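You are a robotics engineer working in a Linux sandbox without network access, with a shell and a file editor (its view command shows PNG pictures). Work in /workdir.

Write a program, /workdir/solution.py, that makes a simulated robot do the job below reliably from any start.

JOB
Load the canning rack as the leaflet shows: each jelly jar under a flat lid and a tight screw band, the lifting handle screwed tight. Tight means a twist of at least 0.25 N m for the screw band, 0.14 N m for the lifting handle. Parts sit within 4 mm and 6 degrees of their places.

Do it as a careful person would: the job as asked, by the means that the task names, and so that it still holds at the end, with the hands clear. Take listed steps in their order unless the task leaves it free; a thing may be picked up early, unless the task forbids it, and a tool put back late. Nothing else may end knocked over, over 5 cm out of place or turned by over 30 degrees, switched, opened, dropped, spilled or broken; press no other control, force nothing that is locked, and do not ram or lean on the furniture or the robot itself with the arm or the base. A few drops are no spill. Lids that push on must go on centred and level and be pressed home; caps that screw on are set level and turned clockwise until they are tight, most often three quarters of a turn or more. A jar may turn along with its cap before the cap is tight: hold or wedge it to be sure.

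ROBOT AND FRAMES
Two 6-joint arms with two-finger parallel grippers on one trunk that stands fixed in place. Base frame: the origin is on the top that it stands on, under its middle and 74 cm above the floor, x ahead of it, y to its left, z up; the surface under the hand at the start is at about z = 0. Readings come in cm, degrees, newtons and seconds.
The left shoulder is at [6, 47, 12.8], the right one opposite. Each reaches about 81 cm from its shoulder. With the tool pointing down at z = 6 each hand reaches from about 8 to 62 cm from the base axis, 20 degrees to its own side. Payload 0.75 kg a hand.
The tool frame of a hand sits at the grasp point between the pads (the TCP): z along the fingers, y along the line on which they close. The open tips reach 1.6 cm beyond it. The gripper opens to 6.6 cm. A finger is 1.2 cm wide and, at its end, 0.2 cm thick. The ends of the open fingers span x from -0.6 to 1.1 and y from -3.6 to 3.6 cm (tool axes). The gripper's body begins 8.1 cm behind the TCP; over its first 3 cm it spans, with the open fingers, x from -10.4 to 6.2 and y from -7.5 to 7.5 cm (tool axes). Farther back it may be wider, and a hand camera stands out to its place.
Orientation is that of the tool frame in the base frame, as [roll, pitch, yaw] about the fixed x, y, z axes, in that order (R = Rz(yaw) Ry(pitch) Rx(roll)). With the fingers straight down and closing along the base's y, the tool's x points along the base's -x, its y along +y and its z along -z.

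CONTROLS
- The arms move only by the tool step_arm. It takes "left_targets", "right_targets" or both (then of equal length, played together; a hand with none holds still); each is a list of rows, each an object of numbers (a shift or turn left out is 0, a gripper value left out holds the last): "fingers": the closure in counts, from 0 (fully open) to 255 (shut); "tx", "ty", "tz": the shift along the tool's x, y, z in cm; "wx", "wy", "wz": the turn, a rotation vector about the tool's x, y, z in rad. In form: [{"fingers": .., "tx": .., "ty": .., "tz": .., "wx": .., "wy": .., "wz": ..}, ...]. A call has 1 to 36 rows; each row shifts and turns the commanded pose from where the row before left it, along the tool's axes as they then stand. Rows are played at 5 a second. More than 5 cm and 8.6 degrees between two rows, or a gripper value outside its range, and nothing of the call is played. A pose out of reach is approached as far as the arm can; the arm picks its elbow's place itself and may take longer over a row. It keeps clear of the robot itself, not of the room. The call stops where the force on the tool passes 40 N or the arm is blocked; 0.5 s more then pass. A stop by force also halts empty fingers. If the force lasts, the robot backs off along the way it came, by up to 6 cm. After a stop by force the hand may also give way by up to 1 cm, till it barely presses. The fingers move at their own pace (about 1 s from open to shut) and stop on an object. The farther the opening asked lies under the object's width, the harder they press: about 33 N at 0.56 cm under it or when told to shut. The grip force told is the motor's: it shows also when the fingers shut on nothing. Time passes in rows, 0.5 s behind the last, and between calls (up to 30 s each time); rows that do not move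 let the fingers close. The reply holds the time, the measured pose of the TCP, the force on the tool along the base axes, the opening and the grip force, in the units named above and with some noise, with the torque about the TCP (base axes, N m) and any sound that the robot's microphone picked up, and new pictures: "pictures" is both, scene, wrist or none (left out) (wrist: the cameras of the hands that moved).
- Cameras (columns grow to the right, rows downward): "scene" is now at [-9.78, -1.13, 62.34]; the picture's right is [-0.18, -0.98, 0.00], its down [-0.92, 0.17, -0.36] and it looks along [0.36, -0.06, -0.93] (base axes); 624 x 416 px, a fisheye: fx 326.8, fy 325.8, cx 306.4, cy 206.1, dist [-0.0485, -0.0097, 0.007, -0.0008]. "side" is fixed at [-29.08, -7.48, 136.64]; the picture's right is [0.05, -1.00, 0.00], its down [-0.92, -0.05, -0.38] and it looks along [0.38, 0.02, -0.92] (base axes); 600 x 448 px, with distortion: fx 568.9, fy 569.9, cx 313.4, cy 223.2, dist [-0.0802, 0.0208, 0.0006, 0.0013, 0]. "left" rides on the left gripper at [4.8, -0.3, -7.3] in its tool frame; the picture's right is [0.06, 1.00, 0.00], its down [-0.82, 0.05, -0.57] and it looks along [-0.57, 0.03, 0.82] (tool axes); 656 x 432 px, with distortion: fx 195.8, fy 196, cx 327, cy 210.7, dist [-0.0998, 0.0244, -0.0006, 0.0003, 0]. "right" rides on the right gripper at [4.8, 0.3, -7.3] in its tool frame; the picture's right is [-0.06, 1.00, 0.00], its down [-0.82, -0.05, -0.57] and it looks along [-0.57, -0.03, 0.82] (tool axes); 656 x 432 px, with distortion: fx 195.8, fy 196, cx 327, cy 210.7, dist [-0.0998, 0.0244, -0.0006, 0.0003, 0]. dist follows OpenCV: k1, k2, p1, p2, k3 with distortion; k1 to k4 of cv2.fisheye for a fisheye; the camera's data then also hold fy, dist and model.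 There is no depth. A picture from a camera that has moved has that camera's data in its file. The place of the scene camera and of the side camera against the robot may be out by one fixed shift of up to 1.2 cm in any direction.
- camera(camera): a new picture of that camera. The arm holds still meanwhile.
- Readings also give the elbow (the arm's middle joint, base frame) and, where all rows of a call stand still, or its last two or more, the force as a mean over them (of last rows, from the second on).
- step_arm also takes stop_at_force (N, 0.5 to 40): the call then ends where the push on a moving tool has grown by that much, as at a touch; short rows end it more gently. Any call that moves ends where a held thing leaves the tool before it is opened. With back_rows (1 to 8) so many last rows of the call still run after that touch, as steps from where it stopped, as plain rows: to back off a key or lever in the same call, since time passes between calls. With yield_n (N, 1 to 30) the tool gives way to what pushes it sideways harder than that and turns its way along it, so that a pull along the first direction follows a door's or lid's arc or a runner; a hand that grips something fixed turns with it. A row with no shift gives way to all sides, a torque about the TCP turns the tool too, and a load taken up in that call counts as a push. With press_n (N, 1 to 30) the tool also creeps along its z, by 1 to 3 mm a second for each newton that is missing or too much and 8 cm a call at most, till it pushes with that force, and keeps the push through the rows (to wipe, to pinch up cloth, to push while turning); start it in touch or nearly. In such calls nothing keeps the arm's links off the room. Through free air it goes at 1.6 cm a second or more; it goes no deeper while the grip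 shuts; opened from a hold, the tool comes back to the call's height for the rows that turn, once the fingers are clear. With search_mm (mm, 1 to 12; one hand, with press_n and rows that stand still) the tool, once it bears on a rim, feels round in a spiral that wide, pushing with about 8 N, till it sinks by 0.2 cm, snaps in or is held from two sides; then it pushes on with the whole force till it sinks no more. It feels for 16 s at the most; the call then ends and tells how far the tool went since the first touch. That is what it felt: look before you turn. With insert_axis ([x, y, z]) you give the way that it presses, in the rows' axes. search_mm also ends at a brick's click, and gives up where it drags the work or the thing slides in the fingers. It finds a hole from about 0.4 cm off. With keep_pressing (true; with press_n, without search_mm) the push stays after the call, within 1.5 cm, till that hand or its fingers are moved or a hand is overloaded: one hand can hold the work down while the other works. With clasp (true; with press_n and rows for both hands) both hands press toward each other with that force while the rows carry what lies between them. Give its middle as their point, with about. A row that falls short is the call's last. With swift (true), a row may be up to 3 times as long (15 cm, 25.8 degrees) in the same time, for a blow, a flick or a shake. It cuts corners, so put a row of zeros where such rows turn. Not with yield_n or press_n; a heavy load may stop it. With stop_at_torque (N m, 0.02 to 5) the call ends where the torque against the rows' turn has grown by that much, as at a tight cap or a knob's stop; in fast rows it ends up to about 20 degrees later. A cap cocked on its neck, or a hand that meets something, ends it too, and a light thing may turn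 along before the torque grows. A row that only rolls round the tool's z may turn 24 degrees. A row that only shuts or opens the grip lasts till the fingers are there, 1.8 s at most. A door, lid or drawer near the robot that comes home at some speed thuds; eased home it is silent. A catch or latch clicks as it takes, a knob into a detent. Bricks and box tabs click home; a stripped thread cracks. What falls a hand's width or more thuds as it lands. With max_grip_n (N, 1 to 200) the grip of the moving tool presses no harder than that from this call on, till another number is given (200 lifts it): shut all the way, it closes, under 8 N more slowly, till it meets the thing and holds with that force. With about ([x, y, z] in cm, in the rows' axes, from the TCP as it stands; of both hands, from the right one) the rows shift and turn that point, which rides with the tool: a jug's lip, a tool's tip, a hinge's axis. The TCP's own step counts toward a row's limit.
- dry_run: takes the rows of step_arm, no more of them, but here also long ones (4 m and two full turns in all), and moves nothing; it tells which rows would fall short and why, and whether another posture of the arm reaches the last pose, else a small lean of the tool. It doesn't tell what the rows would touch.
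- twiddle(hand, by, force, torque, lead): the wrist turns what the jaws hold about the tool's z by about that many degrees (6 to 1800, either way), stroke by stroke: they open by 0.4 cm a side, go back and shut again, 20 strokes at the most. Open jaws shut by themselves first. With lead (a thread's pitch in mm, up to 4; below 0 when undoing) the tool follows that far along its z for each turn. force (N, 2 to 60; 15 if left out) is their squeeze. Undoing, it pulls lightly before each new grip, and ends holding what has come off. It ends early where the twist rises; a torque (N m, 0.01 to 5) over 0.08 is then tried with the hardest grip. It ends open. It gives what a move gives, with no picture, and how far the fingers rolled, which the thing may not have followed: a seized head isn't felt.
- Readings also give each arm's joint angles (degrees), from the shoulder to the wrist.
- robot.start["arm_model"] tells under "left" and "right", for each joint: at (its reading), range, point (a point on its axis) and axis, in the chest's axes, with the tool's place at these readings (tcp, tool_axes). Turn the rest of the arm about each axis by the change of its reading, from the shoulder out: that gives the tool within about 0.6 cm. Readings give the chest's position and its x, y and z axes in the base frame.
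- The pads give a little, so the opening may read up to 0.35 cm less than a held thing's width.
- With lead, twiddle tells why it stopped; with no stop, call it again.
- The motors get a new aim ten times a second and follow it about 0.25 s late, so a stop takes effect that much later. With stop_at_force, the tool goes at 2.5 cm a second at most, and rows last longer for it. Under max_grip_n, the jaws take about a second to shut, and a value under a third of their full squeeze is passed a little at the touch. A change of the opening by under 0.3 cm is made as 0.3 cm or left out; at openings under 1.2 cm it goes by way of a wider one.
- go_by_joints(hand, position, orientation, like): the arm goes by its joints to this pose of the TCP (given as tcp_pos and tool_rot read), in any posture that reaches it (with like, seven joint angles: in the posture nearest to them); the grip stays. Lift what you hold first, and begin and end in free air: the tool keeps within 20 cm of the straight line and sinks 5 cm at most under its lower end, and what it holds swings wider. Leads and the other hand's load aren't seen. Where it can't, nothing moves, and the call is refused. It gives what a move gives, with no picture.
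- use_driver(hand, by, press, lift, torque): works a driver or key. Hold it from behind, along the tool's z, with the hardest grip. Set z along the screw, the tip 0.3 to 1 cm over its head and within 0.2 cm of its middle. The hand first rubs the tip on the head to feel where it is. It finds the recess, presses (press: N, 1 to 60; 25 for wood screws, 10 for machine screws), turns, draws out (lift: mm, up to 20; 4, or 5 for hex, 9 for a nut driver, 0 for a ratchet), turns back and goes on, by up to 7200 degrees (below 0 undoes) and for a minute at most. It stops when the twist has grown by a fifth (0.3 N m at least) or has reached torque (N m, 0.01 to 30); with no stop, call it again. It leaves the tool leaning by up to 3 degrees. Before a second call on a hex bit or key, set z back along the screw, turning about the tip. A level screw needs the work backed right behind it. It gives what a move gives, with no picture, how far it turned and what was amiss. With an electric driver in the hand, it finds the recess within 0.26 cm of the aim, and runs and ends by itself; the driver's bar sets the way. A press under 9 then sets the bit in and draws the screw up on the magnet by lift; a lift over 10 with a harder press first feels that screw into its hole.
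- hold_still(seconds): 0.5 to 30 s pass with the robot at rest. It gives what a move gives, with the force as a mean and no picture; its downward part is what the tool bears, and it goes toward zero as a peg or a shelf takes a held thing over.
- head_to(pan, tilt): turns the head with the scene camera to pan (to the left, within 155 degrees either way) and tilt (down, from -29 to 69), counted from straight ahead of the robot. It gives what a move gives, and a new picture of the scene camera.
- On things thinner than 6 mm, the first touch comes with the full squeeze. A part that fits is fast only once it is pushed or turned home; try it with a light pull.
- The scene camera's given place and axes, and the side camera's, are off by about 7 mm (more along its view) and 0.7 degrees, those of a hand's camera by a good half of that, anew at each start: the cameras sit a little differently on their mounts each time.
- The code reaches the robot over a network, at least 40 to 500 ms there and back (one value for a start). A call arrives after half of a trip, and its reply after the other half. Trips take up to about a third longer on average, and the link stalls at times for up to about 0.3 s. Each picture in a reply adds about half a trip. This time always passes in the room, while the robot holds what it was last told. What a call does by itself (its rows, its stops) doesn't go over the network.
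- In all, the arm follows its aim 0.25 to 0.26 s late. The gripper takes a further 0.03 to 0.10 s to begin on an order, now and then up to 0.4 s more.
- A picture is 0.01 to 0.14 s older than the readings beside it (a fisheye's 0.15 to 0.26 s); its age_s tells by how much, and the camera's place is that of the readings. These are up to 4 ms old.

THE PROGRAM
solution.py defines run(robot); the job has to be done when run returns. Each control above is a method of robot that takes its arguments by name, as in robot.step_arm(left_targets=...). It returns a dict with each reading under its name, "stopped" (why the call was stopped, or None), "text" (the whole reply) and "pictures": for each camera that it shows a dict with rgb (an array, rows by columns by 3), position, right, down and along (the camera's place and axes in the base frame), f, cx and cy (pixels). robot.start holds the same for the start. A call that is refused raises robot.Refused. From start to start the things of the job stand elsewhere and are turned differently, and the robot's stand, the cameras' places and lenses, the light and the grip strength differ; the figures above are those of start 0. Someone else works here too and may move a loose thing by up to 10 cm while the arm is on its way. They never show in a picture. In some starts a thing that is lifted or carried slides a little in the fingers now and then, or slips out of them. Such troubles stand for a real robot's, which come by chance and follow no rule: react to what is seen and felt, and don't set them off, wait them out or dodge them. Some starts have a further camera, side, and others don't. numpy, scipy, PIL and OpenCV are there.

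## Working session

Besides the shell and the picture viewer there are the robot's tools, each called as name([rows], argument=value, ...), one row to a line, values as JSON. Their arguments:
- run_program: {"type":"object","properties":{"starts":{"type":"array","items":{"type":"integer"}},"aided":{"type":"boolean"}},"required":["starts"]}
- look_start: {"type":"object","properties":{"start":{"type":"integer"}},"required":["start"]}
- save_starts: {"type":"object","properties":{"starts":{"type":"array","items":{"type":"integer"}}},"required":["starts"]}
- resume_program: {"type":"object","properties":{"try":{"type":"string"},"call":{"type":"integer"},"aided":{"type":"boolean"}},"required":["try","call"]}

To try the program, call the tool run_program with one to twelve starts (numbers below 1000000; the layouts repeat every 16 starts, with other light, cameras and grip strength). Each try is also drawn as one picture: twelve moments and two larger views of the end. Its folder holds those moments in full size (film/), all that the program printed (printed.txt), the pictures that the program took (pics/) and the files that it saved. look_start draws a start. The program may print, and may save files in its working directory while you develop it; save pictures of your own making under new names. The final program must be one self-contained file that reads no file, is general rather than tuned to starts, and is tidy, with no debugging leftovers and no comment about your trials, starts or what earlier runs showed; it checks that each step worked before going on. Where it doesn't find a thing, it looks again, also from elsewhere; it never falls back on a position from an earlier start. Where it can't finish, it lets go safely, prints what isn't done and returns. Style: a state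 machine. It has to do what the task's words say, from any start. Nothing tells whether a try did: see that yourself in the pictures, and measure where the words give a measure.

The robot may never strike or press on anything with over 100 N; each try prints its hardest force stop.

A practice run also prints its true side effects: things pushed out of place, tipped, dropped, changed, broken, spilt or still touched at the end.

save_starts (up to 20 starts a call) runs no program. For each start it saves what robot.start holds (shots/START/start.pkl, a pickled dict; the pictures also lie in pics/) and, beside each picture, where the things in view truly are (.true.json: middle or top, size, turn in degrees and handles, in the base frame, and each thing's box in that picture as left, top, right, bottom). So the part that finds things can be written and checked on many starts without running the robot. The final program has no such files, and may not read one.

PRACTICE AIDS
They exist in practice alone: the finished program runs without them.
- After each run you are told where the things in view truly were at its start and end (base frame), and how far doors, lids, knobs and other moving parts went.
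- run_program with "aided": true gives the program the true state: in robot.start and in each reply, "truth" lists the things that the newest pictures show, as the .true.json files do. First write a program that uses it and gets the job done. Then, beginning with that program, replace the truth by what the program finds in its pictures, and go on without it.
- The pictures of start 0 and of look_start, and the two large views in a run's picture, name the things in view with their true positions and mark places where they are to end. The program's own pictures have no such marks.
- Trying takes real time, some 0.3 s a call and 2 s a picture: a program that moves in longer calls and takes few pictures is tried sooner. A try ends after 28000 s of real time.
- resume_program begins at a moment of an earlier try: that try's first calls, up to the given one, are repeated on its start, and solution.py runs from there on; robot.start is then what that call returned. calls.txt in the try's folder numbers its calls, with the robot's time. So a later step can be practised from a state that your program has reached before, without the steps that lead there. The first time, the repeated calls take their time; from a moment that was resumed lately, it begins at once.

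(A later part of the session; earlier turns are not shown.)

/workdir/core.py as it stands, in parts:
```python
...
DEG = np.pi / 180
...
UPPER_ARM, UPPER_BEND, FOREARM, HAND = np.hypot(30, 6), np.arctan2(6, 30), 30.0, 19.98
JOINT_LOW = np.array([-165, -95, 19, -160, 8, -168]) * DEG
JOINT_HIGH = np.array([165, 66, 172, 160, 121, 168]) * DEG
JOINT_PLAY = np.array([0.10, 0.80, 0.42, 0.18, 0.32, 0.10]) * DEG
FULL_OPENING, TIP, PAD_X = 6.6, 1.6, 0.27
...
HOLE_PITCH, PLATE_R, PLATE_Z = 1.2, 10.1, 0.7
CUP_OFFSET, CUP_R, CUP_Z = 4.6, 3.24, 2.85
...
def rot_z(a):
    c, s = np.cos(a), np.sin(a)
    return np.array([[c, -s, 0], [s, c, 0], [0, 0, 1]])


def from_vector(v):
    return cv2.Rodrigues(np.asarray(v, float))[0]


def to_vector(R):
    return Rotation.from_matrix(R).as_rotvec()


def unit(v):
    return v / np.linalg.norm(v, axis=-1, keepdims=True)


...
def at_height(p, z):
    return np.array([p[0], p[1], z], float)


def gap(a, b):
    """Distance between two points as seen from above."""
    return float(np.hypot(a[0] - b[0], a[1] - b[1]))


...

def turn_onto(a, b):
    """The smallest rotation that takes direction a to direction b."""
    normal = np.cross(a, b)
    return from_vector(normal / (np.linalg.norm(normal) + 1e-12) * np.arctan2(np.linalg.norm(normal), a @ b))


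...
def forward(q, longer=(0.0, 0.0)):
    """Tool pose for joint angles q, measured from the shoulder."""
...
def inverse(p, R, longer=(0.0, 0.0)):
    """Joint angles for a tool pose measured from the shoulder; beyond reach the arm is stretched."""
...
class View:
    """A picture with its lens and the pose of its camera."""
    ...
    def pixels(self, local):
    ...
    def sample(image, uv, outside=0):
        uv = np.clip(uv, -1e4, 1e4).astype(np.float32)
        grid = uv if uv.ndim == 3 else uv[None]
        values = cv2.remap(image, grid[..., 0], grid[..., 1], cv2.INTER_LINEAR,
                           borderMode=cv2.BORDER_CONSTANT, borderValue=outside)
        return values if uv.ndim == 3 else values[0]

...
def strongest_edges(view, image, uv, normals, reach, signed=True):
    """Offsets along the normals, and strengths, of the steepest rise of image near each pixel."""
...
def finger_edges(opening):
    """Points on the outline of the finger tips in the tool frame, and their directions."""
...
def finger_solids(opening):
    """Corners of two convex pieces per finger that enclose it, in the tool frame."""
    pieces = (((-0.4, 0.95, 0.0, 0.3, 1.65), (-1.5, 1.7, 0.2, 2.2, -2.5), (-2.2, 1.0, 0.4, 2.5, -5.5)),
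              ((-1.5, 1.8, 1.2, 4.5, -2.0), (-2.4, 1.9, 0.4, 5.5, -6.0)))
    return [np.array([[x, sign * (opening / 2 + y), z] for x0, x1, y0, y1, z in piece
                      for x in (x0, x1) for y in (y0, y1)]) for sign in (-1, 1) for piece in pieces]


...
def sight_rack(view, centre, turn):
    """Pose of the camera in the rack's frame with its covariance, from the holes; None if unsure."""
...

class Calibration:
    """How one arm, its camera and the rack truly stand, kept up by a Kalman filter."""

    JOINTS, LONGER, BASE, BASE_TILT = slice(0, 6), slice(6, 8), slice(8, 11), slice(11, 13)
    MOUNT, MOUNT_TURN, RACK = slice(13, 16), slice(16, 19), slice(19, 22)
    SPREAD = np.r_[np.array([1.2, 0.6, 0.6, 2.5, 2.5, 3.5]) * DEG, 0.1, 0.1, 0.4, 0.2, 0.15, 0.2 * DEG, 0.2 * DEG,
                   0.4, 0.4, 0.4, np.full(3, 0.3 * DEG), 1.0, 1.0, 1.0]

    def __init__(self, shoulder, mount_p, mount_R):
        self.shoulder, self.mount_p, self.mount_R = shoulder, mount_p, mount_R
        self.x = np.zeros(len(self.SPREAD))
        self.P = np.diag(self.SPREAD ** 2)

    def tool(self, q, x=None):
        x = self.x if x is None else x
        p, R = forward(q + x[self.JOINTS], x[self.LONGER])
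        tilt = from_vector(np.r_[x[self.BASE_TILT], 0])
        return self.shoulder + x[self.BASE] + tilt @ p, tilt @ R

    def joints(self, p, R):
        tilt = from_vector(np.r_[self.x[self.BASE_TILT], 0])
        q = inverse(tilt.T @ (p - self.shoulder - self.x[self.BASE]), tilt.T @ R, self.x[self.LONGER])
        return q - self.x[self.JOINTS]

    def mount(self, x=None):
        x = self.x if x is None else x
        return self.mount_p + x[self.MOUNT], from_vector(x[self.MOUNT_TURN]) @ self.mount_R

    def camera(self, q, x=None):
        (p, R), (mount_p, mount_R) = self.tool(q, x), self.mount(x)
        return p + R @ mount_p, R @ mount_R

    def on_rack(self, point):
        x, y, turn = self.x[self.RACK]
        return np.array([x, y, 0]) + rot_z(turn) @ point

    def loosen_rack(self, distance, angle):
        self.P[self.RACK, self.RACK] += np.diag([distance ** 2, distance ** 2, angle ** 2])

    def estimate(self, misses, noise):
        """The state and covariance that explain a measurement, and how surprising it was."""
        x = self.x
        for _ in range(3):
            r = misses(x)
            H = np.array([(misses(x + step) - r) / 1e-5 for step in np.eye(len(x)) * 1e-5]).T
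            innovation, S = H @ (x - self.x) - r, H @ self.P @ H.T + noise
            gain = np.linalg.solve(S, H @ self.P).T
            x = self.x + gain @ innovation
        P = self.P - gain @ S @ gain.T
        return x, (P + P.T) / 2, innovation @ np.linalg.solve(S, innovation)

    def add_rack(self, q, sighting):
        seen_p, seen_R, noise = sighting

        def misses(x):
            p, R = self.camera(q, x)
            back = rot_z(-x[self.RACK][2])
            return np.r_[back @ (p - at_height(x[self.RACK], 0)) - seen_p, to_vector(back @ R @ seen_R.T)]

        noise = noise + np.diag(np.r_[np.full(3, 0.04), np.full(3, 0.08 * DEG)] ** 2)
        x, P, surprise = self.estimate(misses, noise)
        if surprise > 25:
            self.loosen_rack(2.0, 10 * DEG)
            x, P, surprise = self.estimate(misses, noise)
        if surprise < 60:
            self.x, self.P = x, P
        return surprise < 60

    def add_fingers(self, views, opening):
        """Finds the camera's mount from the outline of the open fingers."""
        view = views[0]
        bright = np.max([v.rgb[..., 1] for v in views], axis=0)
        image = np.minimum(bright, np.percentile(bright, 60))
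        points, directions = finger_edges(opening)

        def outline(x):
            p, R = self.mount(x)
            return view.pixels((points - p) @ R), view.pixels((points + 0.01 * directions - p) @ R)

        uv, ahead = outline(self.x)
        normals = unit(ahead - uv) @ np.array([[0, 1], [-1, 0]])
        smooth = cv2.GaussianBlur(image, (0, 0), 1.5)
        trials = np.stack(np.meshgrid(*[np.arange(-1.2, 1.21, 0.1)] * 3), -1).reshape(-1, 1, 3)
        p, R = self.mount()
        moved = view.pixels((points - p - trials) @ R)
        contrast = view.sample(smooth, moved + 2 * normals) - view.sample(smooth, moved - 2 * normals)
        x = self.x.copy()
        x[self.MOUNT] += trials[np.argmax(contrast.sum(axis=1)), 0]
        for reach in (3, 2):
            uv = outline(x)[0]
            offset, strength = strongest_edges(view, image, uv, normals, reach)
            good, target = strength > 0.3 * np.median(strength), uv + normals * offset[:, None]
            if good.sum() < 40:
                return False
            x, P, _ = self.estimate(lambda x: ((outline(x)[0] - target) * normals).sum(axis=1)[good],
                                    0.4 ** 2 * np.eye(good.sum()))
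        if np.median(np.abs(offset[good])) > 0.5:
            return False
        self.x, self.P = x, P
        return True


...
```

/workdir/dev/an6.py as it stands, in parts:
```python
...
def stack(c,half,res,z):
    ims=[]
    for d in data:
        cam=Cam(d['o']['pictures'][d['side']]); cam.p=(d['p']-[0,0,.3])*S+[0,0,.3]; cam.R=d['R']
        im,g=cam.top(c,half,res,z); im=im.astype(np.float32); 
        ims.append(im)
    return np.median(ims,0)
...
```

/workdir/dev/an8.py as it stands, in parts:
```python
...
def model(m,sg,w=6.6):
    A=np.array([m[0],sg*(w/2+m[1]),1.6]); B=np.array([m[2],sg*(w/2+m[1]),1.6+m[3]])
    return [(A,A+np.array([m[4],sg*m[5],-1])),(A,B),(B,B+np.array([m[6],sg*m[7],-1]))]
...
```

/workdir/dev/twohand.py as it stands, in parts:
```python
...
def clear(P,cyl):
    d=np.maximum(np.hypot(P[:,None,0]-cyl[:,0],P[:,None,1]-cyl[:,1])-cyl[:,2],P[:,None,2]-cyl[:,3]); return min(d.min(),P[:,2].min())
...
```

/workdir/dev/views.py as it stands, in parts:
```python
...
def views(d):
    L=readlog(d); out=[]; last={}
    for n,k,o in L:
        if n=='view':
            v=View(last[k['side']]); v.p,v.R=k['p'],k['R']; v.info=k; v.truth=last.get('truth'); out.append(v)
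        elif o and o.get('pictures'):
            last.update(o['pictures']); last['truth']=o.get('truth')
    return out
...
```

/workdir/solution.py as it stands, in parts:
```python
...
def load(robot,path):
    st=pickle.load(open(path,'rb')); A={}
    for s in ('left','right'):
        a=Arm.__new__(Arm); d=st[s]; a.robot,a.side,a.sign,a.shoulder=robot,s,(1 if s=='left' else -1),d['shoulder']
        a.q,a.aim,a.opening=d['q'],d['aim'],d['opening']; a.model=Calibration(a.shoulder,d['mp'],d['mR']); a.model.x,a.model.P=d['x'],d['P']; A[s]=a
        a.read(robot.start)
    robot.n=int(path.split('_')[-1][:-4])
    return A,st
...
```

View /workdir/pics/t.png

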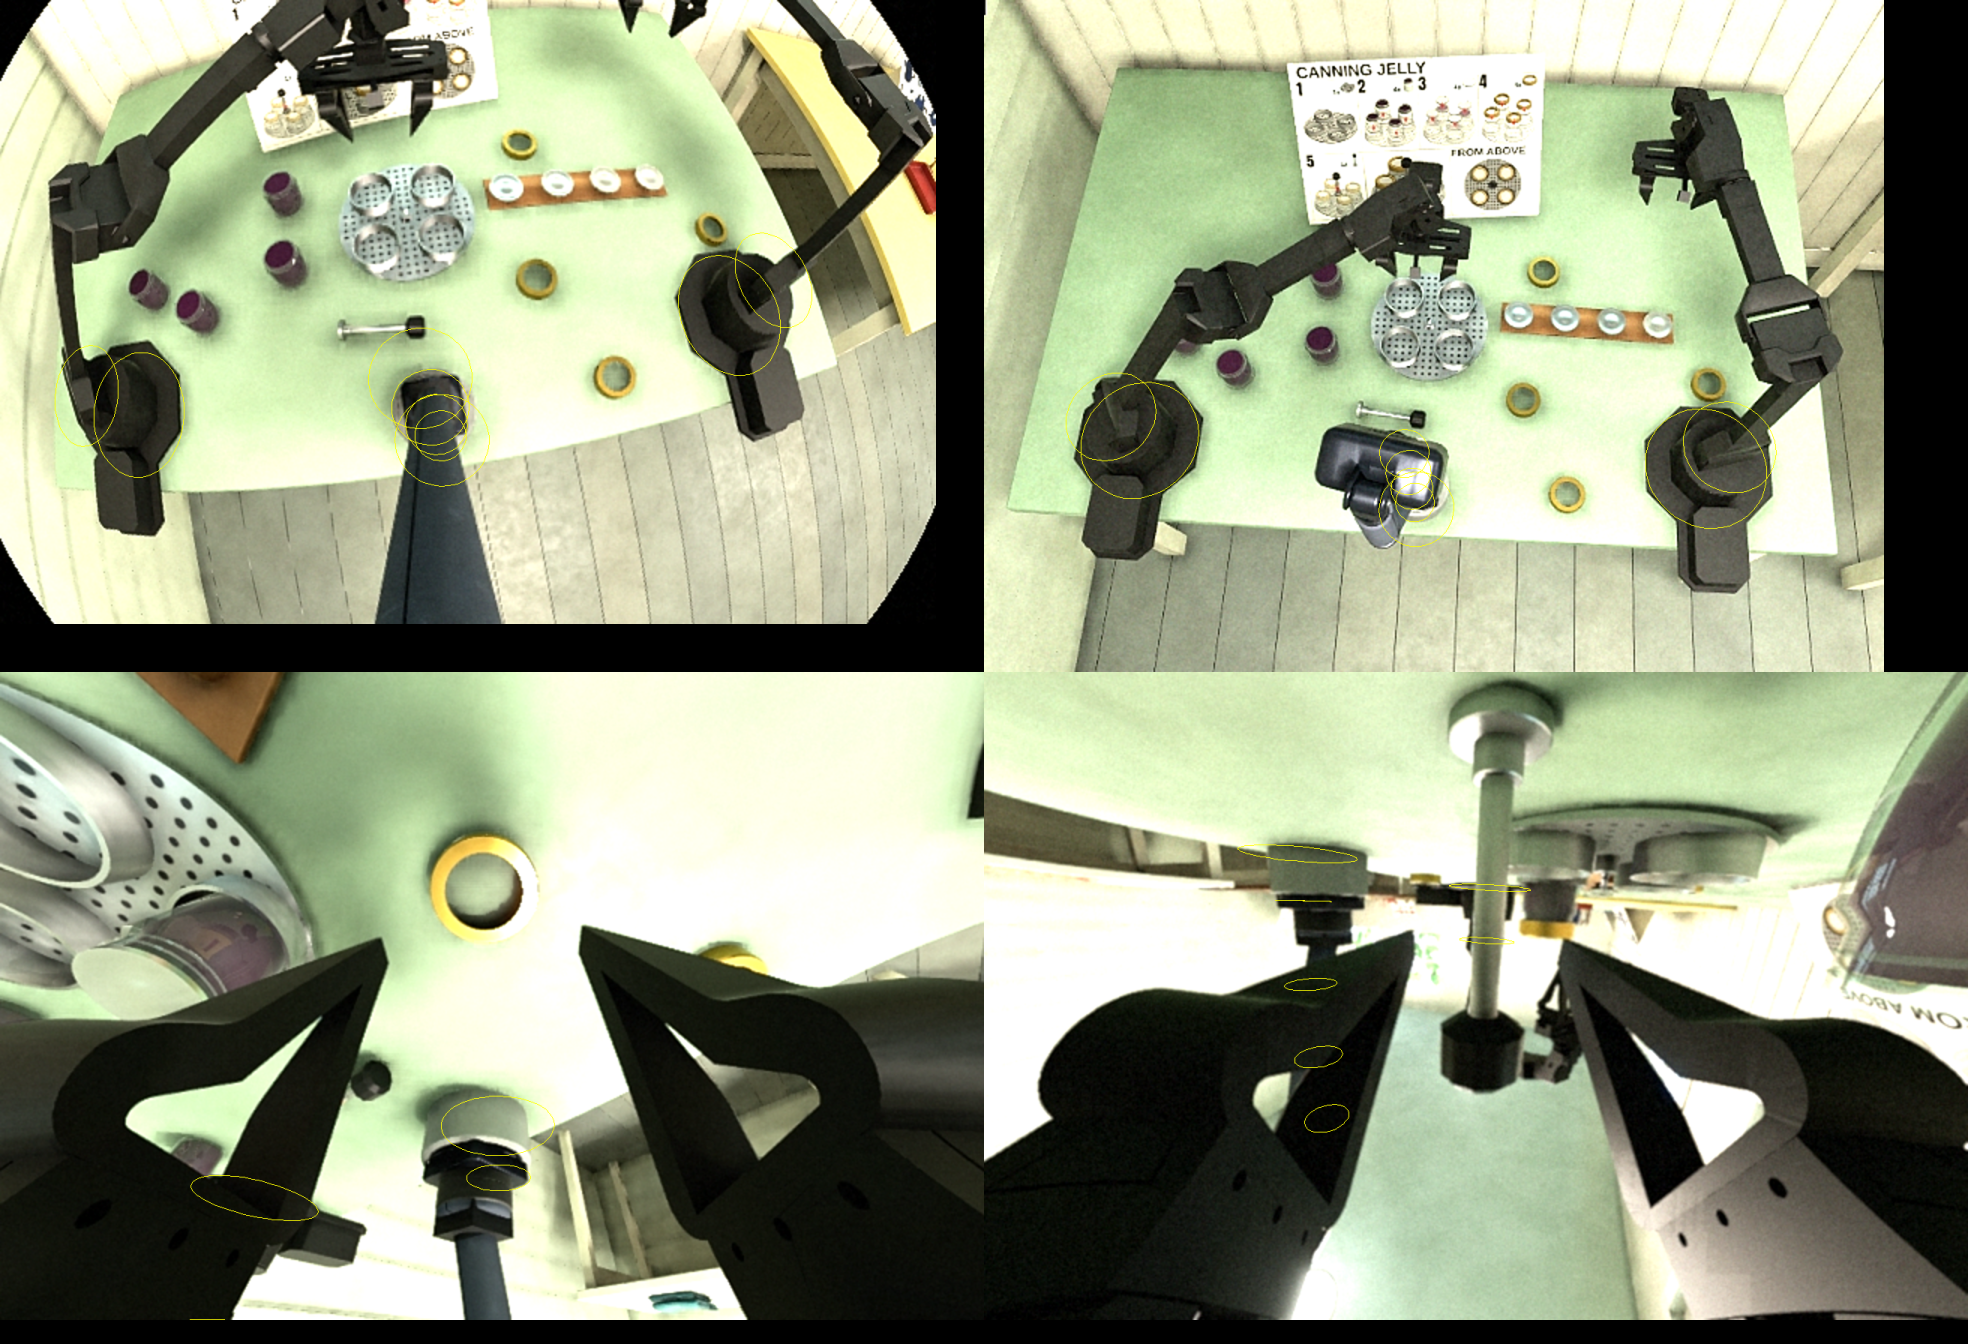

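```bash
cd /workdir; mkdir -p old; cp -r src old/src_v1; cp core.py old/core_v1.py
python3 - <<'E'
s=open('src/b_calib.py').read()
i=s.index('class Calibration:')
s=s[:i]+'''class Calibration:
    """How the two arms, their cameras and the rack truly stand, kept up by one Kalman filter."""

    RACK = np.arange(38, 41)

    def __init__(self):
        self.x = np.zeros(41)
        self.P = np.diag(np.r_[ArmModel.SPREAD, ArmModel.SPREAD, 1.0, 1.0, 1.0] ** 2)

    @property
    def rack(self):
        return at_height(self.x[self.RACK], 0)

    @property
    def rack_turn(self):
        return self.x[self.RACK][2]

    def cup(self, number):
        return self.rack + rot_z(self.rack_turn + number * np.pi / 2) @ [CUP_OFFSET, CUP_OFFSET, PLATE_Z]

    def put_rack(self, centre):
        self.x[self.RACK[:2]] = centre[:2]
        self.P[self.RACK, :] = self.P[:, self.RACK] = 0
        self.loosen_rack(1.5, 30 * DEG)

    def loosen_rack(self, distance, angle):
        self.P[self.RACK, self.RACK] += np.array([distance, distance, angle]) ** 2

    def estimate(self, misses, noise, involved):
        """The state and covariance that explain a measurement, and how surprising it was."""
        x = self.x
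        for _ in range(3):
            r = misses(x)
            H = np.zeros((len(r), len(x)))
            H[:, involved] = np.array([misses(x + step) - r for step in np.eye(len(x))[involved] * 1e-5]).T / 1e-5
            innovation, S = H @ (x - self.x) - r, H @ self.P @ H.T + noise
            gain = np.linalg.solve(S, H @ self.P).T
            x = self.x + gain @ innovation
        P = self.P - gain @ S @ gain.T
        return x, (P + P.T) / 2, innovation @ np.linalg.solve(S, innovation)


class ArmModel:
    """One arm's part of the calibration: from joint readings to the true poses of tool and camera."""

    JOINTS, LONGER, BASE, BASE_TILT = slice(0, 6), slice(6, 8), slice(8, 11), slice(11, 13)
    MOUNT, MOUNT_TURN = slice(13, 16), slice(16, 19)
    SPREAD = np.r_[np.array([1.2, 0.6, 0.6, 2.5, 2.5, 3.5]) * DEG, 0.1, 0.1, 0.4, 0.2, 0.15, 0.2 * DEG, 0.2 * DEG,
                   0.4, 0.4, 0.4, np.full(3, 0.3 * DEG)]

    def __init__(self, calibration, number, shoulder, mount_p, mount_R):
        self.calibration, self.own = calibration, np.arange(19) + 19 * number
        self.shoulder, self.mount_p, self.mount_R = shoulder, mount_p, mount_R

    def state(self, x=None):
        return (self.calibration.x if x is None else x)[self.own]

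    def tool(self, q, x=None):
        own = self.state(x)
        p, R = forward(q + own[self.JOINTS], own[self.LONGER])
        tilt = from_vector(np.r_[own[self.BASE_TILT], 0])
        return self.shoulder + own[self.BASE] + tilt @ p, tilt @ R

    def joints(self, p, R):
        own = self.state()
        tilt = from_vector(np.r_[own[self.BASE_TILT], 0])
        return inverse(tilt.T @ (p - self.shoulder - own[self.BASE]), tilt.T @ R, own[self.LONGER]) - own[self.JOINTS]

    def mount(self, x=None):
        own = self.state(x)
        return self.mount_p + own[self.MOUNT], from_vector(own[self.MOUNT_TURN]) @ self.mount_R

    def camera(self, q, x=None):
        (p, R), (mount_p, mount_R) = self.tool(q, x), self.mount(x)
        return p + R @ mount_p, R @ mount_R

    def add_rack(self, q, sighting):
        """Learns from the camera's pose as seen against the rack; tells whether that made sense."""
        calibration = self.calibration
        seen_p, seen_R, noise = sighting

        def misses(x):
            (p, R), rack = self.camera(q, x), x[calibration.RACK]
            back = rot_z(-rack[2])
            return np.r_[back @ (p - at_height(rack, 0)) - seen_p, to_vector(back @ R @ seen_R.T)]

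        noise = noise + np.diag(np.r_[np.full(3, 0.04), np.full(3, 0.08 * DEG)] ** 2)
        involved = np.r_[self.own, calibration.RACK]
        x, P, surprise = calibration.estimate(misses, noise, involved)
        if surprise > 25:
            calibration.loosen_rack(2.0, 10 * DEG)
            x, P, surprise = calibration.estimate(misses, noise, involved)
        if surprise < 60:
            calibration.x, calibration.P = x, P
        return surprise < 60

    def add_fingers(self, views, opening):
        """Finds the camera's mount from the outline of the open fingers; tells whether it was clear."""
        calibration, view = self.calibration, views[0]
        bright = np.max([v.rgb[..., 1] for v in views], axis=0)
        image = np.minimum(bright, np.percentile(bright, 60))
        points, directions = finger_edges(opening)

        def outline(x, along=0.0):
            p, R = self.mount(x)
            return view.pixels((points + along * directions - p) @ R)

        x = calibration.x.copy()
        normals = unit(outline(x, 0.01) - outline(x)) @ np.array([[0, 1], [-1, 0]])
        smooth = cv2.GaussianBlur(image, (0, 0), 1.5)
        trials = np.stack(np.meshgrid(*[np.arange(-1.2, 1.21, 0.1)] * 3), -1).reshape(-1, 1, 3)
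        p, R = self.mount()
        moved = view.pixels((points - p - trials) @ R)
        contrast = view.sample(smooth, moved + 2 * normals) - view.sample(smooth, moved - 2 * normals)
        x[self.own[self.MOUNT]] += trials[np.argmax(contrast.sum(axis=1)), 0]
        for reach in (3, 2):
            uv = outline(x)
            offset, strength = strongest_edges(view, image, uv, normals, reach)
            good, target = strength > 0.3 * np.median(strength), uv + normals * offset[:, None]
            if good.sum() < 40:
                return False
            x, P, _ = calibration.estimate(lambda x: ((outline(x) - target) * normals).sum(axis=1)[good],
                                           0.4 ** 2 * np.eye(good.sum()), self.own[self.MOUNT.start:])
        if np.median(np.abs(offset[good])) > 0.5:
            return False
        calibration.x, calibration.P = x, P
        return True
'''
open('src/b_calib.py','w').write(s)
E
cat > src/d_arm.py <<'E'


# ---------------------------------------------------------------- one arm

class Trouble(Exception):
    """A step did not work out; it may be tried again."""


class Arm:
    """Moves one hand to true poses, making up for the play of its joints."""

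    def __init__(self, robot, side, calibration):
        start = robot.start
        self.robot, self.side = robot, side
        self.sign = 1 if side == "left" else -1
        self.shoulder = np.array(start["chest position"]) + start["arm_model"][side]["point"][1]
        self.read(start)
        self.aim = self.q.copy()
        self.play, self.bias = JOINT_PLAY.copy(), np.zeros(6)
        self.load = None
        view = View(start["pictures"][side])
        p, R = forward(self.q)
        self.model = ArmModel(calibration, int(side == "right"), self.shoulder,
                              R.T @ (view.p - self.shoulder - p), R.T @ view.R)

    def read(self, reply):
        R = Rotation.from_euler("xyz", reply[self.side + "_tool_rot"], degrees=True).as_matrix()
        self.q = inverse(reply[self.side + "_tcp_pos"] - self.shoulder, R)
        self.opening = reply[self.side + "_opening"]
        self.force = np.array(reply.get(self.side + "_mean force", reply[self.side + "_force"]))
        self.moment = np.array(reply[self.side + "_moment"])

    @property
    def p(self):
        return self.model.tool(self.q)[0]

    @property
    def R(self):
        return self.model.tool(self.q)[1]

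    def bearing(self, p):
        return np.arctan2(p[1] - self.shoulder[1], p[0] - self.shoulder[0])

    def polar(self, bearing, radius, z):
        return at_height(self.shoulder + rot_z(bearing) @ [radius, 0, 0], z)

    def reaches(self, p, R):
        q = self.model.joints(p, R)
        return bool(np.all(q > JOINT_LOW) and np.all(q < JOINT_HIGH))

    def eased(self, p, R):
        """The orientation R, leant outwards as far as it takes to reach p."""
        across = rot_z(self.bearing(p)) @ [0, -1, 0]
        for angle in np.arange(0, 30) * DEG:
            leant = from_vector(across * angle) @ R
            if self.model.joints(p, leant)[2] > JOINT_LOW[2]:
                return leant
        return R

    def send(self, rows, **options):
        try:
            reply = self.robot.step_arm(**{self.side + "_targets": rows}, **options)
        except self.robot.Refused as refusal:
            raise Trouble(f"the {self.side} arm refused a move: {refusal}")
        self.read(reply)
        if reply["stopped"] or any("out of reach" in key for key in reply):
            self.aim = self.q.copy()
            raise Trouble(f"the {self.side} hand was stopped: {reply['stopped'] or 'out of reach'}")
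        return reply

    def command(self, aims, rest=0):
        """Plays joint aims, in as many rows as the limits ask for."""
        steps = [self.aim]
        for aim in aims:
            (p0, R0), (p1, R1) = forward(steps[-1]), forward(aim)
            turn = to_vector(R0.T @ R1) / (23 * DEG if np.allclose(aim[:5], steps[-1][:5]) else 8.2 * DEG)
            parts = np.ceil(max(np.linalg.norm(p1 - p0) / 4.5, np.linalg.norm(turn), 1))
            steps.extend(np.linspace(steps[-1], aim, int(parts) + 1)[1:])
        steps += steps[-1:] * rest
        for first in range(0, len(steps) - 1, 36):
            poses = [forward(step) for step in steps[first:first + 37]]
            rows = [np.r_[R0.T @ (p1 - p0), to_vector(R0.T @ R1)] for (p0, R0), (p1, R1) in zip(poses, poses[1:])]
            reply = self.send([dict(zip(("tx", "ty", "tz", "wx", "wy", "wz"), row.round(6).tolist())) for row in rows])
            self.aim = steps[first + len(rows)]
        return reply

    def follow(self, path, rest=0, free=True):
        """Follows joint angles, each aim leading its joint by the play; in free air it learns that play."""
        before, q, aim, way, aims = self.q, self.q, self.aim, np.zeros(6), []
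        for target in path:
            moves = np.abs(target - q) > 0.05 * DEG
            way = np.where(moves, np.sign(target - q), way)
            q = np.where(moves, target, q)
            aim = np.where(moves, q + self.bias + way * self.play, aim)
            aims.append(aim)
        reply = self.command(aims, rest)
        if free:
            stuck = (self.q - before) / (q - before + 1e-9) < 0.3
            short = 0.7 * (q - self.q) * np.abs(way) + 0.15 * JOINT_PLAY * way * stuck
            play = np.clip(self.play + short * way / 2, 0.6 * JOINT_PLAY, 2 * JOINT_PLAY)
            self.bias, self.play = self.bias + short - way * (play - self.play), play
        return reply

    def line(self, p, R, step, start=None):
        """Joint angles along a straight line of the tool."""
        p0, R0 = self.model.tool(self.q if start is None else start)
        turn = to_vector(R @ R0.T)
        count = int(np.ceil(max(np.linalg.norm(p - p0) / step, np.linalg.norm(turn) / (5 * DEG), 1)))
        return [self.model.joints(p0 + t * (p - p0), from_vector(t * turn) @ R0)
                for t in np.arange(1, count + 1) / count]

    def arc(self, p, R, start=None):
        """Joint angles along a curve round the shoulder, the wrist turning evenly."""
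        q0, q1 = self.q if start is None else start, self.model.joints(p, R)
        p0, R0 = self.model.tool(q0)
        ends = np.array([[self.bearing(end), gap(end, self.shoulder), end[2]] for end in (p0, p)])
        swing, roll = ends[1, 0] - ends[0, 0], q1[5] - q0[5]
        rest = to_vector((rot_z(swing) @ R0 @ rot_z(roll)).T @ R)
        turn = max(abs(swing - roll), abs(roll) / 1.5) + np.linalg.norm(rest)
        count = int(np.ceil(max(np.linalg.norm(p - p0) / 3.0, turn / (7.5 * DEG), 1)))
        path = []
        for t in np.arange(1, count + 1) / count:
            on_way = self.polar(*(ends[0] + t * (ends[1] - ends[0])))
            turned = rot_z(t * swing) @ R0 @ rot_z(t * roll) @ from_vector(t * rest)
            path.append(self.model.joints(on_way, self.eased(on_way, turned)))
        return path

    def swing(self, p, R, start=None):
        """Joint angles of a way on which all joints turn evenly."""
        q0, q1 = self.q if start is None else start, self.model.joints(p, R)
        return list(np.linspace(q0, q1, int(np.max(np.abs(q1 - q0)) / (4 * DEG)) + 2)[1:])

    def move(self, p, R, step=1.5):
        self.follow(self.line(p, R, step))

    def trimmed(self, p, R, slack):
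        """Joint angles for a pose; large joints within slack stay, and the wrist makes up for them."""
        q = self.model.joints(p, R)
        q[:3] = np.where(np.abs(q - self.q)[:3] < np.array(slack) * DEG, self.q[:3], q[:3])
        tcp, axes = self.model.tool(q)
        wrist = tcp - HAND * axes[:, 2]
        along = unit(p - wrist)
        return self.model.joints(wrist + HAND * along, turn_onto(R[:, 2], along) @ R)

    def settle(self, p, R, across=0.07, along=0.25):
        """Corrects the pose till the tool is within these distances of it, across and along the fingers."""
        for _ in range(8):
            miss = R.T @ (p - self.p)
            if np.hypot(*miss[:2]) < across and abs(miss[2]) < along and angle_between(R, self.R) < 1.2 * DEG:
                return
            self.follow([self.trimmed(p, R, (0.25, along, 0.25))], rest=1)
        if np.linalg.norm(p - self.p) > 0.8:
            raise Trouble(f"the {self.side} hand does not get to {np.round(p, 1)}")

    def creep(self, p, R, step=0.6):
        """Goes straight to p a short step at a time; tells whether it got there or met something."""
        start = self.p
        way = unit(p - start)
        length = np.linalg.norm(p - start)
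        start = p - R[:, 2] * length if way @ R[:, 2] > 0.9 else start
        for point in np.linspace(start, p, int(length / step) + 2)[1:]:
            self.follow([self.trimmed(point, R, (0.2, 0, 0.12))], rest=1, free=False)
            if (point - self.p) @ way > 0.6:
                return False
        return True

    def set_fingers(self, opening, **options):
        counts = float(np.clip(255 * (1 - opening / FULL_OPENING), 0, 255))
        self.send([{"fingers": counts}, {"fingers": counts}], **options)

    def release(self):
        self.load = None
        self.set_fingers(FULL_OPENING, max_grip_n=200)

    def look(self):
        """A picture of the hand camera in its true pose, the fingers marked as blind."""
        reply = self.send([{"tz": 0.0}], pictures="wrist")
        view = View(reply["pictures"].get(self.side) or self.robot.camera(camera=self.side)["pictures"][self.side])
        view.p, view.R = self.model.camera(self.q)
        p, R = self.model.mount()
        for solid in finger_solids(self.opening):
            corners = np.clip(view.pixels((solid - p) @ R), -3000, 3000).astype(np.int32)
            cv2.fillConvexPoly(view.blind, cv2.convexHull(corners), 1.0)
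        return view

    def check_rack(self, view):
        """Learns from the holes of the rack in a fresh view; tells whether they were seen."""
        calibration = self.model.calibration
        sighting = sight_rack(view, calibration.rack, calibration.rack_turn)
        good = sighting is not None and self.model.add_rack(self.q, sighting)
        view.p, view.R = self.model.camera(self.q)
        return good
E
python3 - <<'E'
s=open('/workdir/src/a_geometry.py').read()
s=s.replace('''JOINT_LOW = np.array([-165, -95, 19, -160, 8, -168]) * DEG''','''JOINT_LOW = np.array([-165, -95, 41, -160, 15, -170]) * DEG''')
s=s.replace('''JOINT_HIGH = np.array([165, 66, 172, 160, 121, 168]) * DEG''','''JOINT_HIGH = np.array([165, 66, 172, 160, 121, 170]) * DEG''')
s=s.replace('''JOINT_PLAY = np.array([0.10, 0.80, 0.42, 0.18, 0.32, 0.10]) * DEG''','''JOINT_PLAY = np.array([0.14, 0.90, 0.50, 0.18, 0.32, 0.10]) * DEG''')
s=s.replace('''def turn_onto(a, b):''','''def angle_between(R0, R1):
    return float(np.linalg.norm(to_vector(R0.T @ R1)))


def turn_onto(a, b):''')
open('/workdir/src/a_geometry.py','w').write(s)
E
python3 - <<'E'
import pickle
st=pickle.load(open('/workdir/shots/0/start.pkl','rb'))
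print(st['arm_model']['left']); print({k:v for k,v in st['pictures']['left'].items() if k!='rgb'}); print(st.keys())
E
cat runs/011_start0/printed.txt | head -70; sed -n 1,80p runs/011_start0/solution.py >/dev/null; tail -45 runs/011_start0/solution.py
```

```text
{'at': [63.6, 38.16, 0.0, 35.91, 0.09, 106.84, 63.53], 'range': [[-175.0, 175.0], [-104.0, 70.0], [0.0, 0.0], [2.0, 178.0], [-175.0, 175.0], [-105.0, 126.0], [-175.0, 175.0]], 'point': [[6.0, 47.0, -4.8], [6.0, 47.0, 0.0], [6.0, 47.0, 0.0], [16.32, 26.2, 19.91], [24.88, 8.98, 25.4], [29.15, 0.37, 28.15], [29.07, 0.51, 17.67]], 'axis': [[0.0, 0.0, -1.0], [0.8957, 0.4447, 0.0], [0.0, 0.0, 0.0], [0.8957, 0.4447, 0.0], [-0.4276, 0.8613, -0.2744], [0.8959, 0.4443, -0.0015], [0.0084, -0.0135, 0.9999]], 'slides': [False, False, False, False, False, False, False], 'tcp': [28.99, 0.64, 8.17], 'tool_axes': [[-1.0, 0.0007, 0.0076], [0.0008, 0.9999, 0.0135], [-0.0076, 0.0135, -0.9999]]}
{'position': array([24.34,  0.28, 28.36]), 'right': array([-0.0594,  0.9981,  0.0147]), 'down': array([0.8218, 0.0405, 0.5684]), 'along': array([ 0.5667,  0.0458, -0.8227]), 'f': 195.8, 'cx': 327.0, 'cy': 210.7, 'fy': 196.0, 'dist': array([-0.0998,  0.0244, -0.0006,  0.0003,  0.    ]), 'model': 'radial', 'age_s': 0.044}
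dict_keys(['stopped', 'text', 'time', 'left_tcp_pos', 'left_tool_rot', 'left_force', 'left_moment', 'left_opening', 'left_gripper_force', 'left_joint angles', 'left_elbow', 'right_tcp_pos', 'right_tool_rot', 'right_force', 'right_moment', 'right_opening', 'right_gripper_force', 'right_joint angles', 'right_elbow', 'chest position', 'chest axes', 'head pan, tilt', 'pictures', 'arm_model'])
True
goto  first [-0.09  0.12 -0.04] last [-0.06  0.02 -0.01] [0.03 0.27 0.03] calls 6
goto  first [-0.08  0.03  0.06] last [ 0.01 -0.06 -0.1 ] [-0.32  0.03 -0.33] calls 3
lower  [24.2  -5.23  4.99] [ 0.11 -0.11 -0.16] F [-4.77 -8.03  3.86]
     rack [28.8, 0.0, 1.7] y-90.0 t0 |  lid [24.3, -4.5, 7.3] y58.0 t0 |  jar [24.2, -4.5, 4.0] y25.0 t0 | band [24.2, -4.5, 7.0] y-163.0 t0
holder 5.48 33.2 [-0.35  0.74 -2.67] [0.1  0.03 0.11]
     rack [28.8, 0.0, 1.7] y-90.0 t0 |  lid [24.4, -4.5, 7.4] y58.0 t0 |  jar [24.3, -4.5, 4.1] y25.0 t0 | band [24.3, -4.5, 7.1] y-163.0 t0
goto  first [-0.21 -0.05 -0.11] last [ 0.01  0.01 -0.03] [ 0.2  -0.03  0.27] calls 2
lower  [24.05 -4.24  7.99] [0.26 0.15 0.43] F [-6.97 25.85  7.31]
turner 5.48 32.7 [-0.95  6.6  12.65] [ 0.35  0.07 -0.04]
     rack [29.1, 0.0, 1.7] y-89.0 t0 |  lid [24.6, -4.8, 7.3] y58.0 t0 |  jar [24.6, -4.8, 4.0] y25.0 t0 | band [24.5, -4.8, 7.0] y-163.0 t0
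CHECKPOINT 256
3 az -2.4 pt [24.47 -4.6   7.35] F [-2.29  2.68 14.55] M [0.54 0.09 0.4 ] t6 -0.23 | H F [-0.68 -6.97  0.26] M [ 0.03 -0.03 -0.4 ] {'stopped': None}
     rack [29.1, 0.0, 1.7] y-89.0 t0 |  lid [24.7, -4.8, 7.3] y57.0 t0 |  jar [24.6, -4.8, 4.0] y24.0 t0 | band [24.7, -4.8, 7.0] y-164.0 t0
6 az -5.8 pt [24.57 -4.58  7.37] F [  2.88 -11.27   3.41] M [0.41 0.08 0.56] t6 -0.40 | H F [-0.46 -3.66 -0.5 ] M [ 0.08  0.06 -0.53] {'stopped': None}
     rack [29.1, 0.0, 1.7] y-89.0 t0 |  lid [24.8, -4.8, 7.4] y56.0 t1 |  jar [24.7, -4.8, 4.1] y24.0 t1 | band [24.7, -4.8, 7.0] y-166.0 t1
9 az -8.8 pt [24.59 -4.55  7.35] F [ 0.88 -6.18 12.12] M [0.41 0.14 0.81] t6 -0.65 | H F [-0.84 -4.49  0.  ] M [ 0.09  0.03 -0.78] {'stopped': None}
     rack [29.1, 0.0, 1.7] y-89.0 t0 |  lid [24.8, -4.8, 7.4] y56.0 t1 |  jar [24.7, -4.8, 4.0] y24.0 t1 | band [24.8, -4.8, 7.0] y-167.0 t1
12 az -11.5 pt [24.6  -4.45  7.33] F [-1.97  3.19  6.7 ] M [-0.37 -0.19  0.75] t6 -0.57 | H F [-0.6  -2.43 -0.54] M [ 0.11  0.11 -0.75] {'stopped': None}
     rack [29.1, 0.0, 1.7] y-89.0 t0 |  lid [24.9, -4.8, 7.4] y56.0 t1 |  jar [24.7, -4.8, 4.1] y24.0 t1 | band [24.8, -4.8, 7.0] y-168.0 t1
15 az -14.6 pt [24.6  -4.35  7.29] F [-1.38  3.78 10.71] M [ 0.03 -0.16  0.79] t6 -0.55 | H F [-0.7  -4.39 -0.17] M [-0.02  0.13 -0.87] {'stopped': None}
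     rack [29.1, 0.0, 1.7] y-89.0 t0 |  lid [24.9, -4.8, 7.4] y55.0 t2 |  jar [24.7, -4.8, 4.1] y23.0 t2 | band [24.8, -4.8, 7.1] y-169.0 t2
18 az -17.7 pt [24.66 -4.31  7.32] F [-9.12 23.69  7.19] M [-0.14 -0.37  0.86] t6 -0.52 | H F [-1.64 -7.93 -0.04] M [-0.21  0.28 -0.89] {'stopped': None}
     rack [29.1, 0.0, 1.7] y-89.0 t0 |  lid [24.9, -4.9, 7.4] y54.0 t3 |  jar [24.7, -4.8, 4.1] y23.0 t3 | band [24.8, -4.9, 7.1] y-170.0 t3
21 az -21.0 pt [24.7  -4.28  7.36] F [-6.58 19.71 12.02] M [ 0.31 -0.03  0.69] t6 -0.52 | H F [-1.65 -9.4  -0.18] M [-0.22  0.29 -0.89] {'stopped': None}
     rack [29.1, 0.0, 1.7] y-89.0 t0 |  lid [24.9, -5.0, 7.5] y54.0 t3 |  jar [24.8, -4.8, 4.1] y22.0 t3 | band [24.9, -5.0, 7.1] y-171.0 t3
24 az -24.0 pt [24.76 -4.16  7.34] F [-7.86 23.5  11.26] M [-0.1  -0.46  0.63] t6 -0.26 | H F [-1.06 -9.74  0.12] M [-0.1   0.39 -0.69] {'stopped': None}
     rack [29.1, 0.0, 1.7] y-89.0 t0 |  lid [24.9, -5.0, 7.5] y54.0 t4 |  jar [24.8, -4.9, 4.2] y22.0 t4 | band [24.9, -5.0, 7.1] y-171.0 t4
27 az -26.9 pt [24.8  -4.25  7.42] F [-6.27 25.    9.84] M [-0.01 -0.3   0.45] t6 -0.20 | H F [ -1.13 -12.56  -0.95] M [-0.13  0.3  -0.52] {'stopped': None}
     rack [29.1, 0.0, 1.7] y-89.0 t0 |  lid [24.9, -5.3, 7.5] y52.0 t6 |  jar [24.8, -4.9, 4.2] y20.0 t6 | band [24.8, -5.2, 7.2] y-173.0 t6
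30 az -29.5 pt [24.83 -4.33  7.44] F [-6.3  24.43  8.47] M [-0.07 -0.38  0.62] t6 -0.29 | H F [ -1.74 -11.72  -1.42] M [ 0.01  0.23 -0.62] {'stopped': None}
     rack [29.1, 0.0, 1.7] y-89.0 t0 |  lid [24.9, -5.4, 7.6] y50.0 t7 |  jar [24.8, -5.0, 4.3] y19.0 t7 | band [24.8, -5.3, 7.2] y-174.0 t7
33 az -32.1 pt [24.86 -4.28  7.47] F [-5.85 23.03  8.56] M [-0.07 -0.27  0.81] t6 -0.51 | H F [ -1.83 -11.83  -1.8 ] M [ 0.06  0.16 -0.69] {'stopped': None}
     rack [29.1, 0.0, 1.7] y-89.0 t0 |  lid [24.9, -5.4, 7.6] y50.0 t7 |  jar [24.8, -5.0, 4.3] y18.0 t7 | band [24.8, -5.4, 7.2] y-175.0 t7
36 az -35.1 pt [24.91 -4.32  7.48] F [-6.27 25.03  9.39] M [-0.02 -0.24  0.78] t6 -0.50 | H F [ -2.39 -11.99  -0.99] M [ 0.02  0.15 -0.75] {'stopped': None}
     rack [29.1, 0.0, 1.7] y-89.0 t0 |  lid [24.9, -5.5, 7.6] y48.0 t8 |  jar [24.8, -5.0, 4.3] y17.0 t8 | band [24.8, -5.5, 7.3] y-176.0 t8
CHECKPOINT 293
    n=arm.robot.n; p=np.array(p,float); arm.move(p,R,rest=1); e0=arm.p-p; arm.settle(p,R,**k)
    print('goto',tag,'first',e0,'last',arm.p-p,to_vector(arm.R@R.T)/DEG,'calls',arm.robot.n-n)
def lower(arm,p,R,tag='',step=0.5):
    p=np.array(p,float); arm.move(p,R,step=step,rest=2,free=False); print('lower',tag,p,arm.p-p,'F',arm.force)
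def save(robot,A,**extra):
    st={s:dict(q=a.q,aim=a.aim,x=a.model.x,P=a.model.P,mp=a.model.mount_p,mR=a.model.mount_R,shoulder=a.shoulder,opening=a.opening) for s,a in A.items()}
    st.update(extra); pickle.dump(st,open('state_%d.pkl'%robot.n,'wb')); print('CHECKPOINT',robot.n)
def load(robot,path):
    st=pickle.load(open(path,'rb')); A={}
    for s in ('left','right'):
        a=Arm.__new__(Arm); d=st[s]; a.robot,a.side,a.sign,a.shoulder=robot,s,(1 if s=='left' else -1),d['shoulder']
        a.q,a.aim,a.opening=d['q'],d['aim'],d['opening']; a.model=Calibration(a.shoulder,d['mp'],d['mR']); a.model.x,a.model.P=d['x'],d['P']; A[s]=a
        a.read(robot.start)
    robot.n=int(path.split('_')[-1][:-4])
    return A,st
def tell(robot,names=('homemade jelly jar','flat lid','screw band','canning rack'),near=(29,0),within=12):
    o=robot.camera(camera='scene')
    for t in o['truth']:
        if t['name'] in names and gap(t['centre'],near)<within: print('   T',t['name'],t['centre'],t['yaw'],t['tilt'],t['foot_top_z'])
def tell2(arm,tag='',near=(29,0)):
    o=arm.robot.camera(camera='scene')
    print('   ',tag,' | '.join('%s %s y%s t%s'%(t['name'][-4:],t['centre'],t['yaw'],t['tilt']) for t in o['truth'] if gap(t['centre'],near)<10))
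def extra(o):
    return {x:o[x] for x in o if x not in ('text','pictures','truth') and not x.startswith(('left_','right_','chest','head','time'))}
def pose(c,z,az,e,grip=0.9):
    R=facing(az,e-np.pi/2); return at_height(c,z)-R@[PAD_X,0,grip],R
def run(robot):
    robot=Logged(robot); A,st=load(robot,'/workdir/runs/010_start0/state_220.pkl'); L,Rr=A['left'],A['right']
    c=np.array([24.2,-4.5,0])
    p,R=pose(c,4.4,90*DEG,22*DEG); back=unit(at_height(R[:,2],0))
    Rr.swing(p-back*12+UP*12,R,rest=1); v=shot(Rr,'holder high'); print(Rr.check_rack(v))
    goto(Rr,p-back*7+UP*3,R); shot(Rr,'holder mid'); goto(Rr,p-back*5,R); shot(Rr,'holder low')
    lower(Rr,p,R); Rr.settle(p,R,0.12,0.15); shot(Rr,'holder at'); tell2(Rr)
    Rr.set_fingers(0); print('holder',Rr.opening,Rr.squeeze,Rr.force,Rr.moment); shot(Rr,'holder grips'); tell2(Rr)
    az=L.bearing(c)+10*DEG; e=55*DEG
    p,R=pose(c,7.1,az,e)
    L.swing(p-R[:,2]*8,R,rest=1); goto(L,p-R[:,2]*4,R); shot(L,'turner near'); lower(L,p,R); L.settle(p,R,0.1,0.12); shot(L,'turner at')
    L.set_fingers(0); print('turner',L.opening,L.squeeze,L.force,L.moment); shot(L,'turner grips'); tell2(L)
    save(robot,A)
    for k in range(1,13):
        L.follow([L.model.joints(*pose(c,7.1,az-k*3*DEG,e))],rest=2,free=False)
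        pp,RR=L.p,L.R; o=robot.hold_still(seconds=0.5); L.read(o); Rr.read(o)
        print(k*3,'az %.1f'%((np.arctan2(RR[1,2],RR[0,2])-az)/DEG),'pt',pp+RR@[PAD_X,0,.9],'F',L.force,'M',L.moment,'t6 %.2f'%(L.moment@RR[:,2]),'| H F',Rr.force,'M',Rr.moment,extra(o)); tell2(L)
    shot(L,'turned')
    save(robot,A)
```

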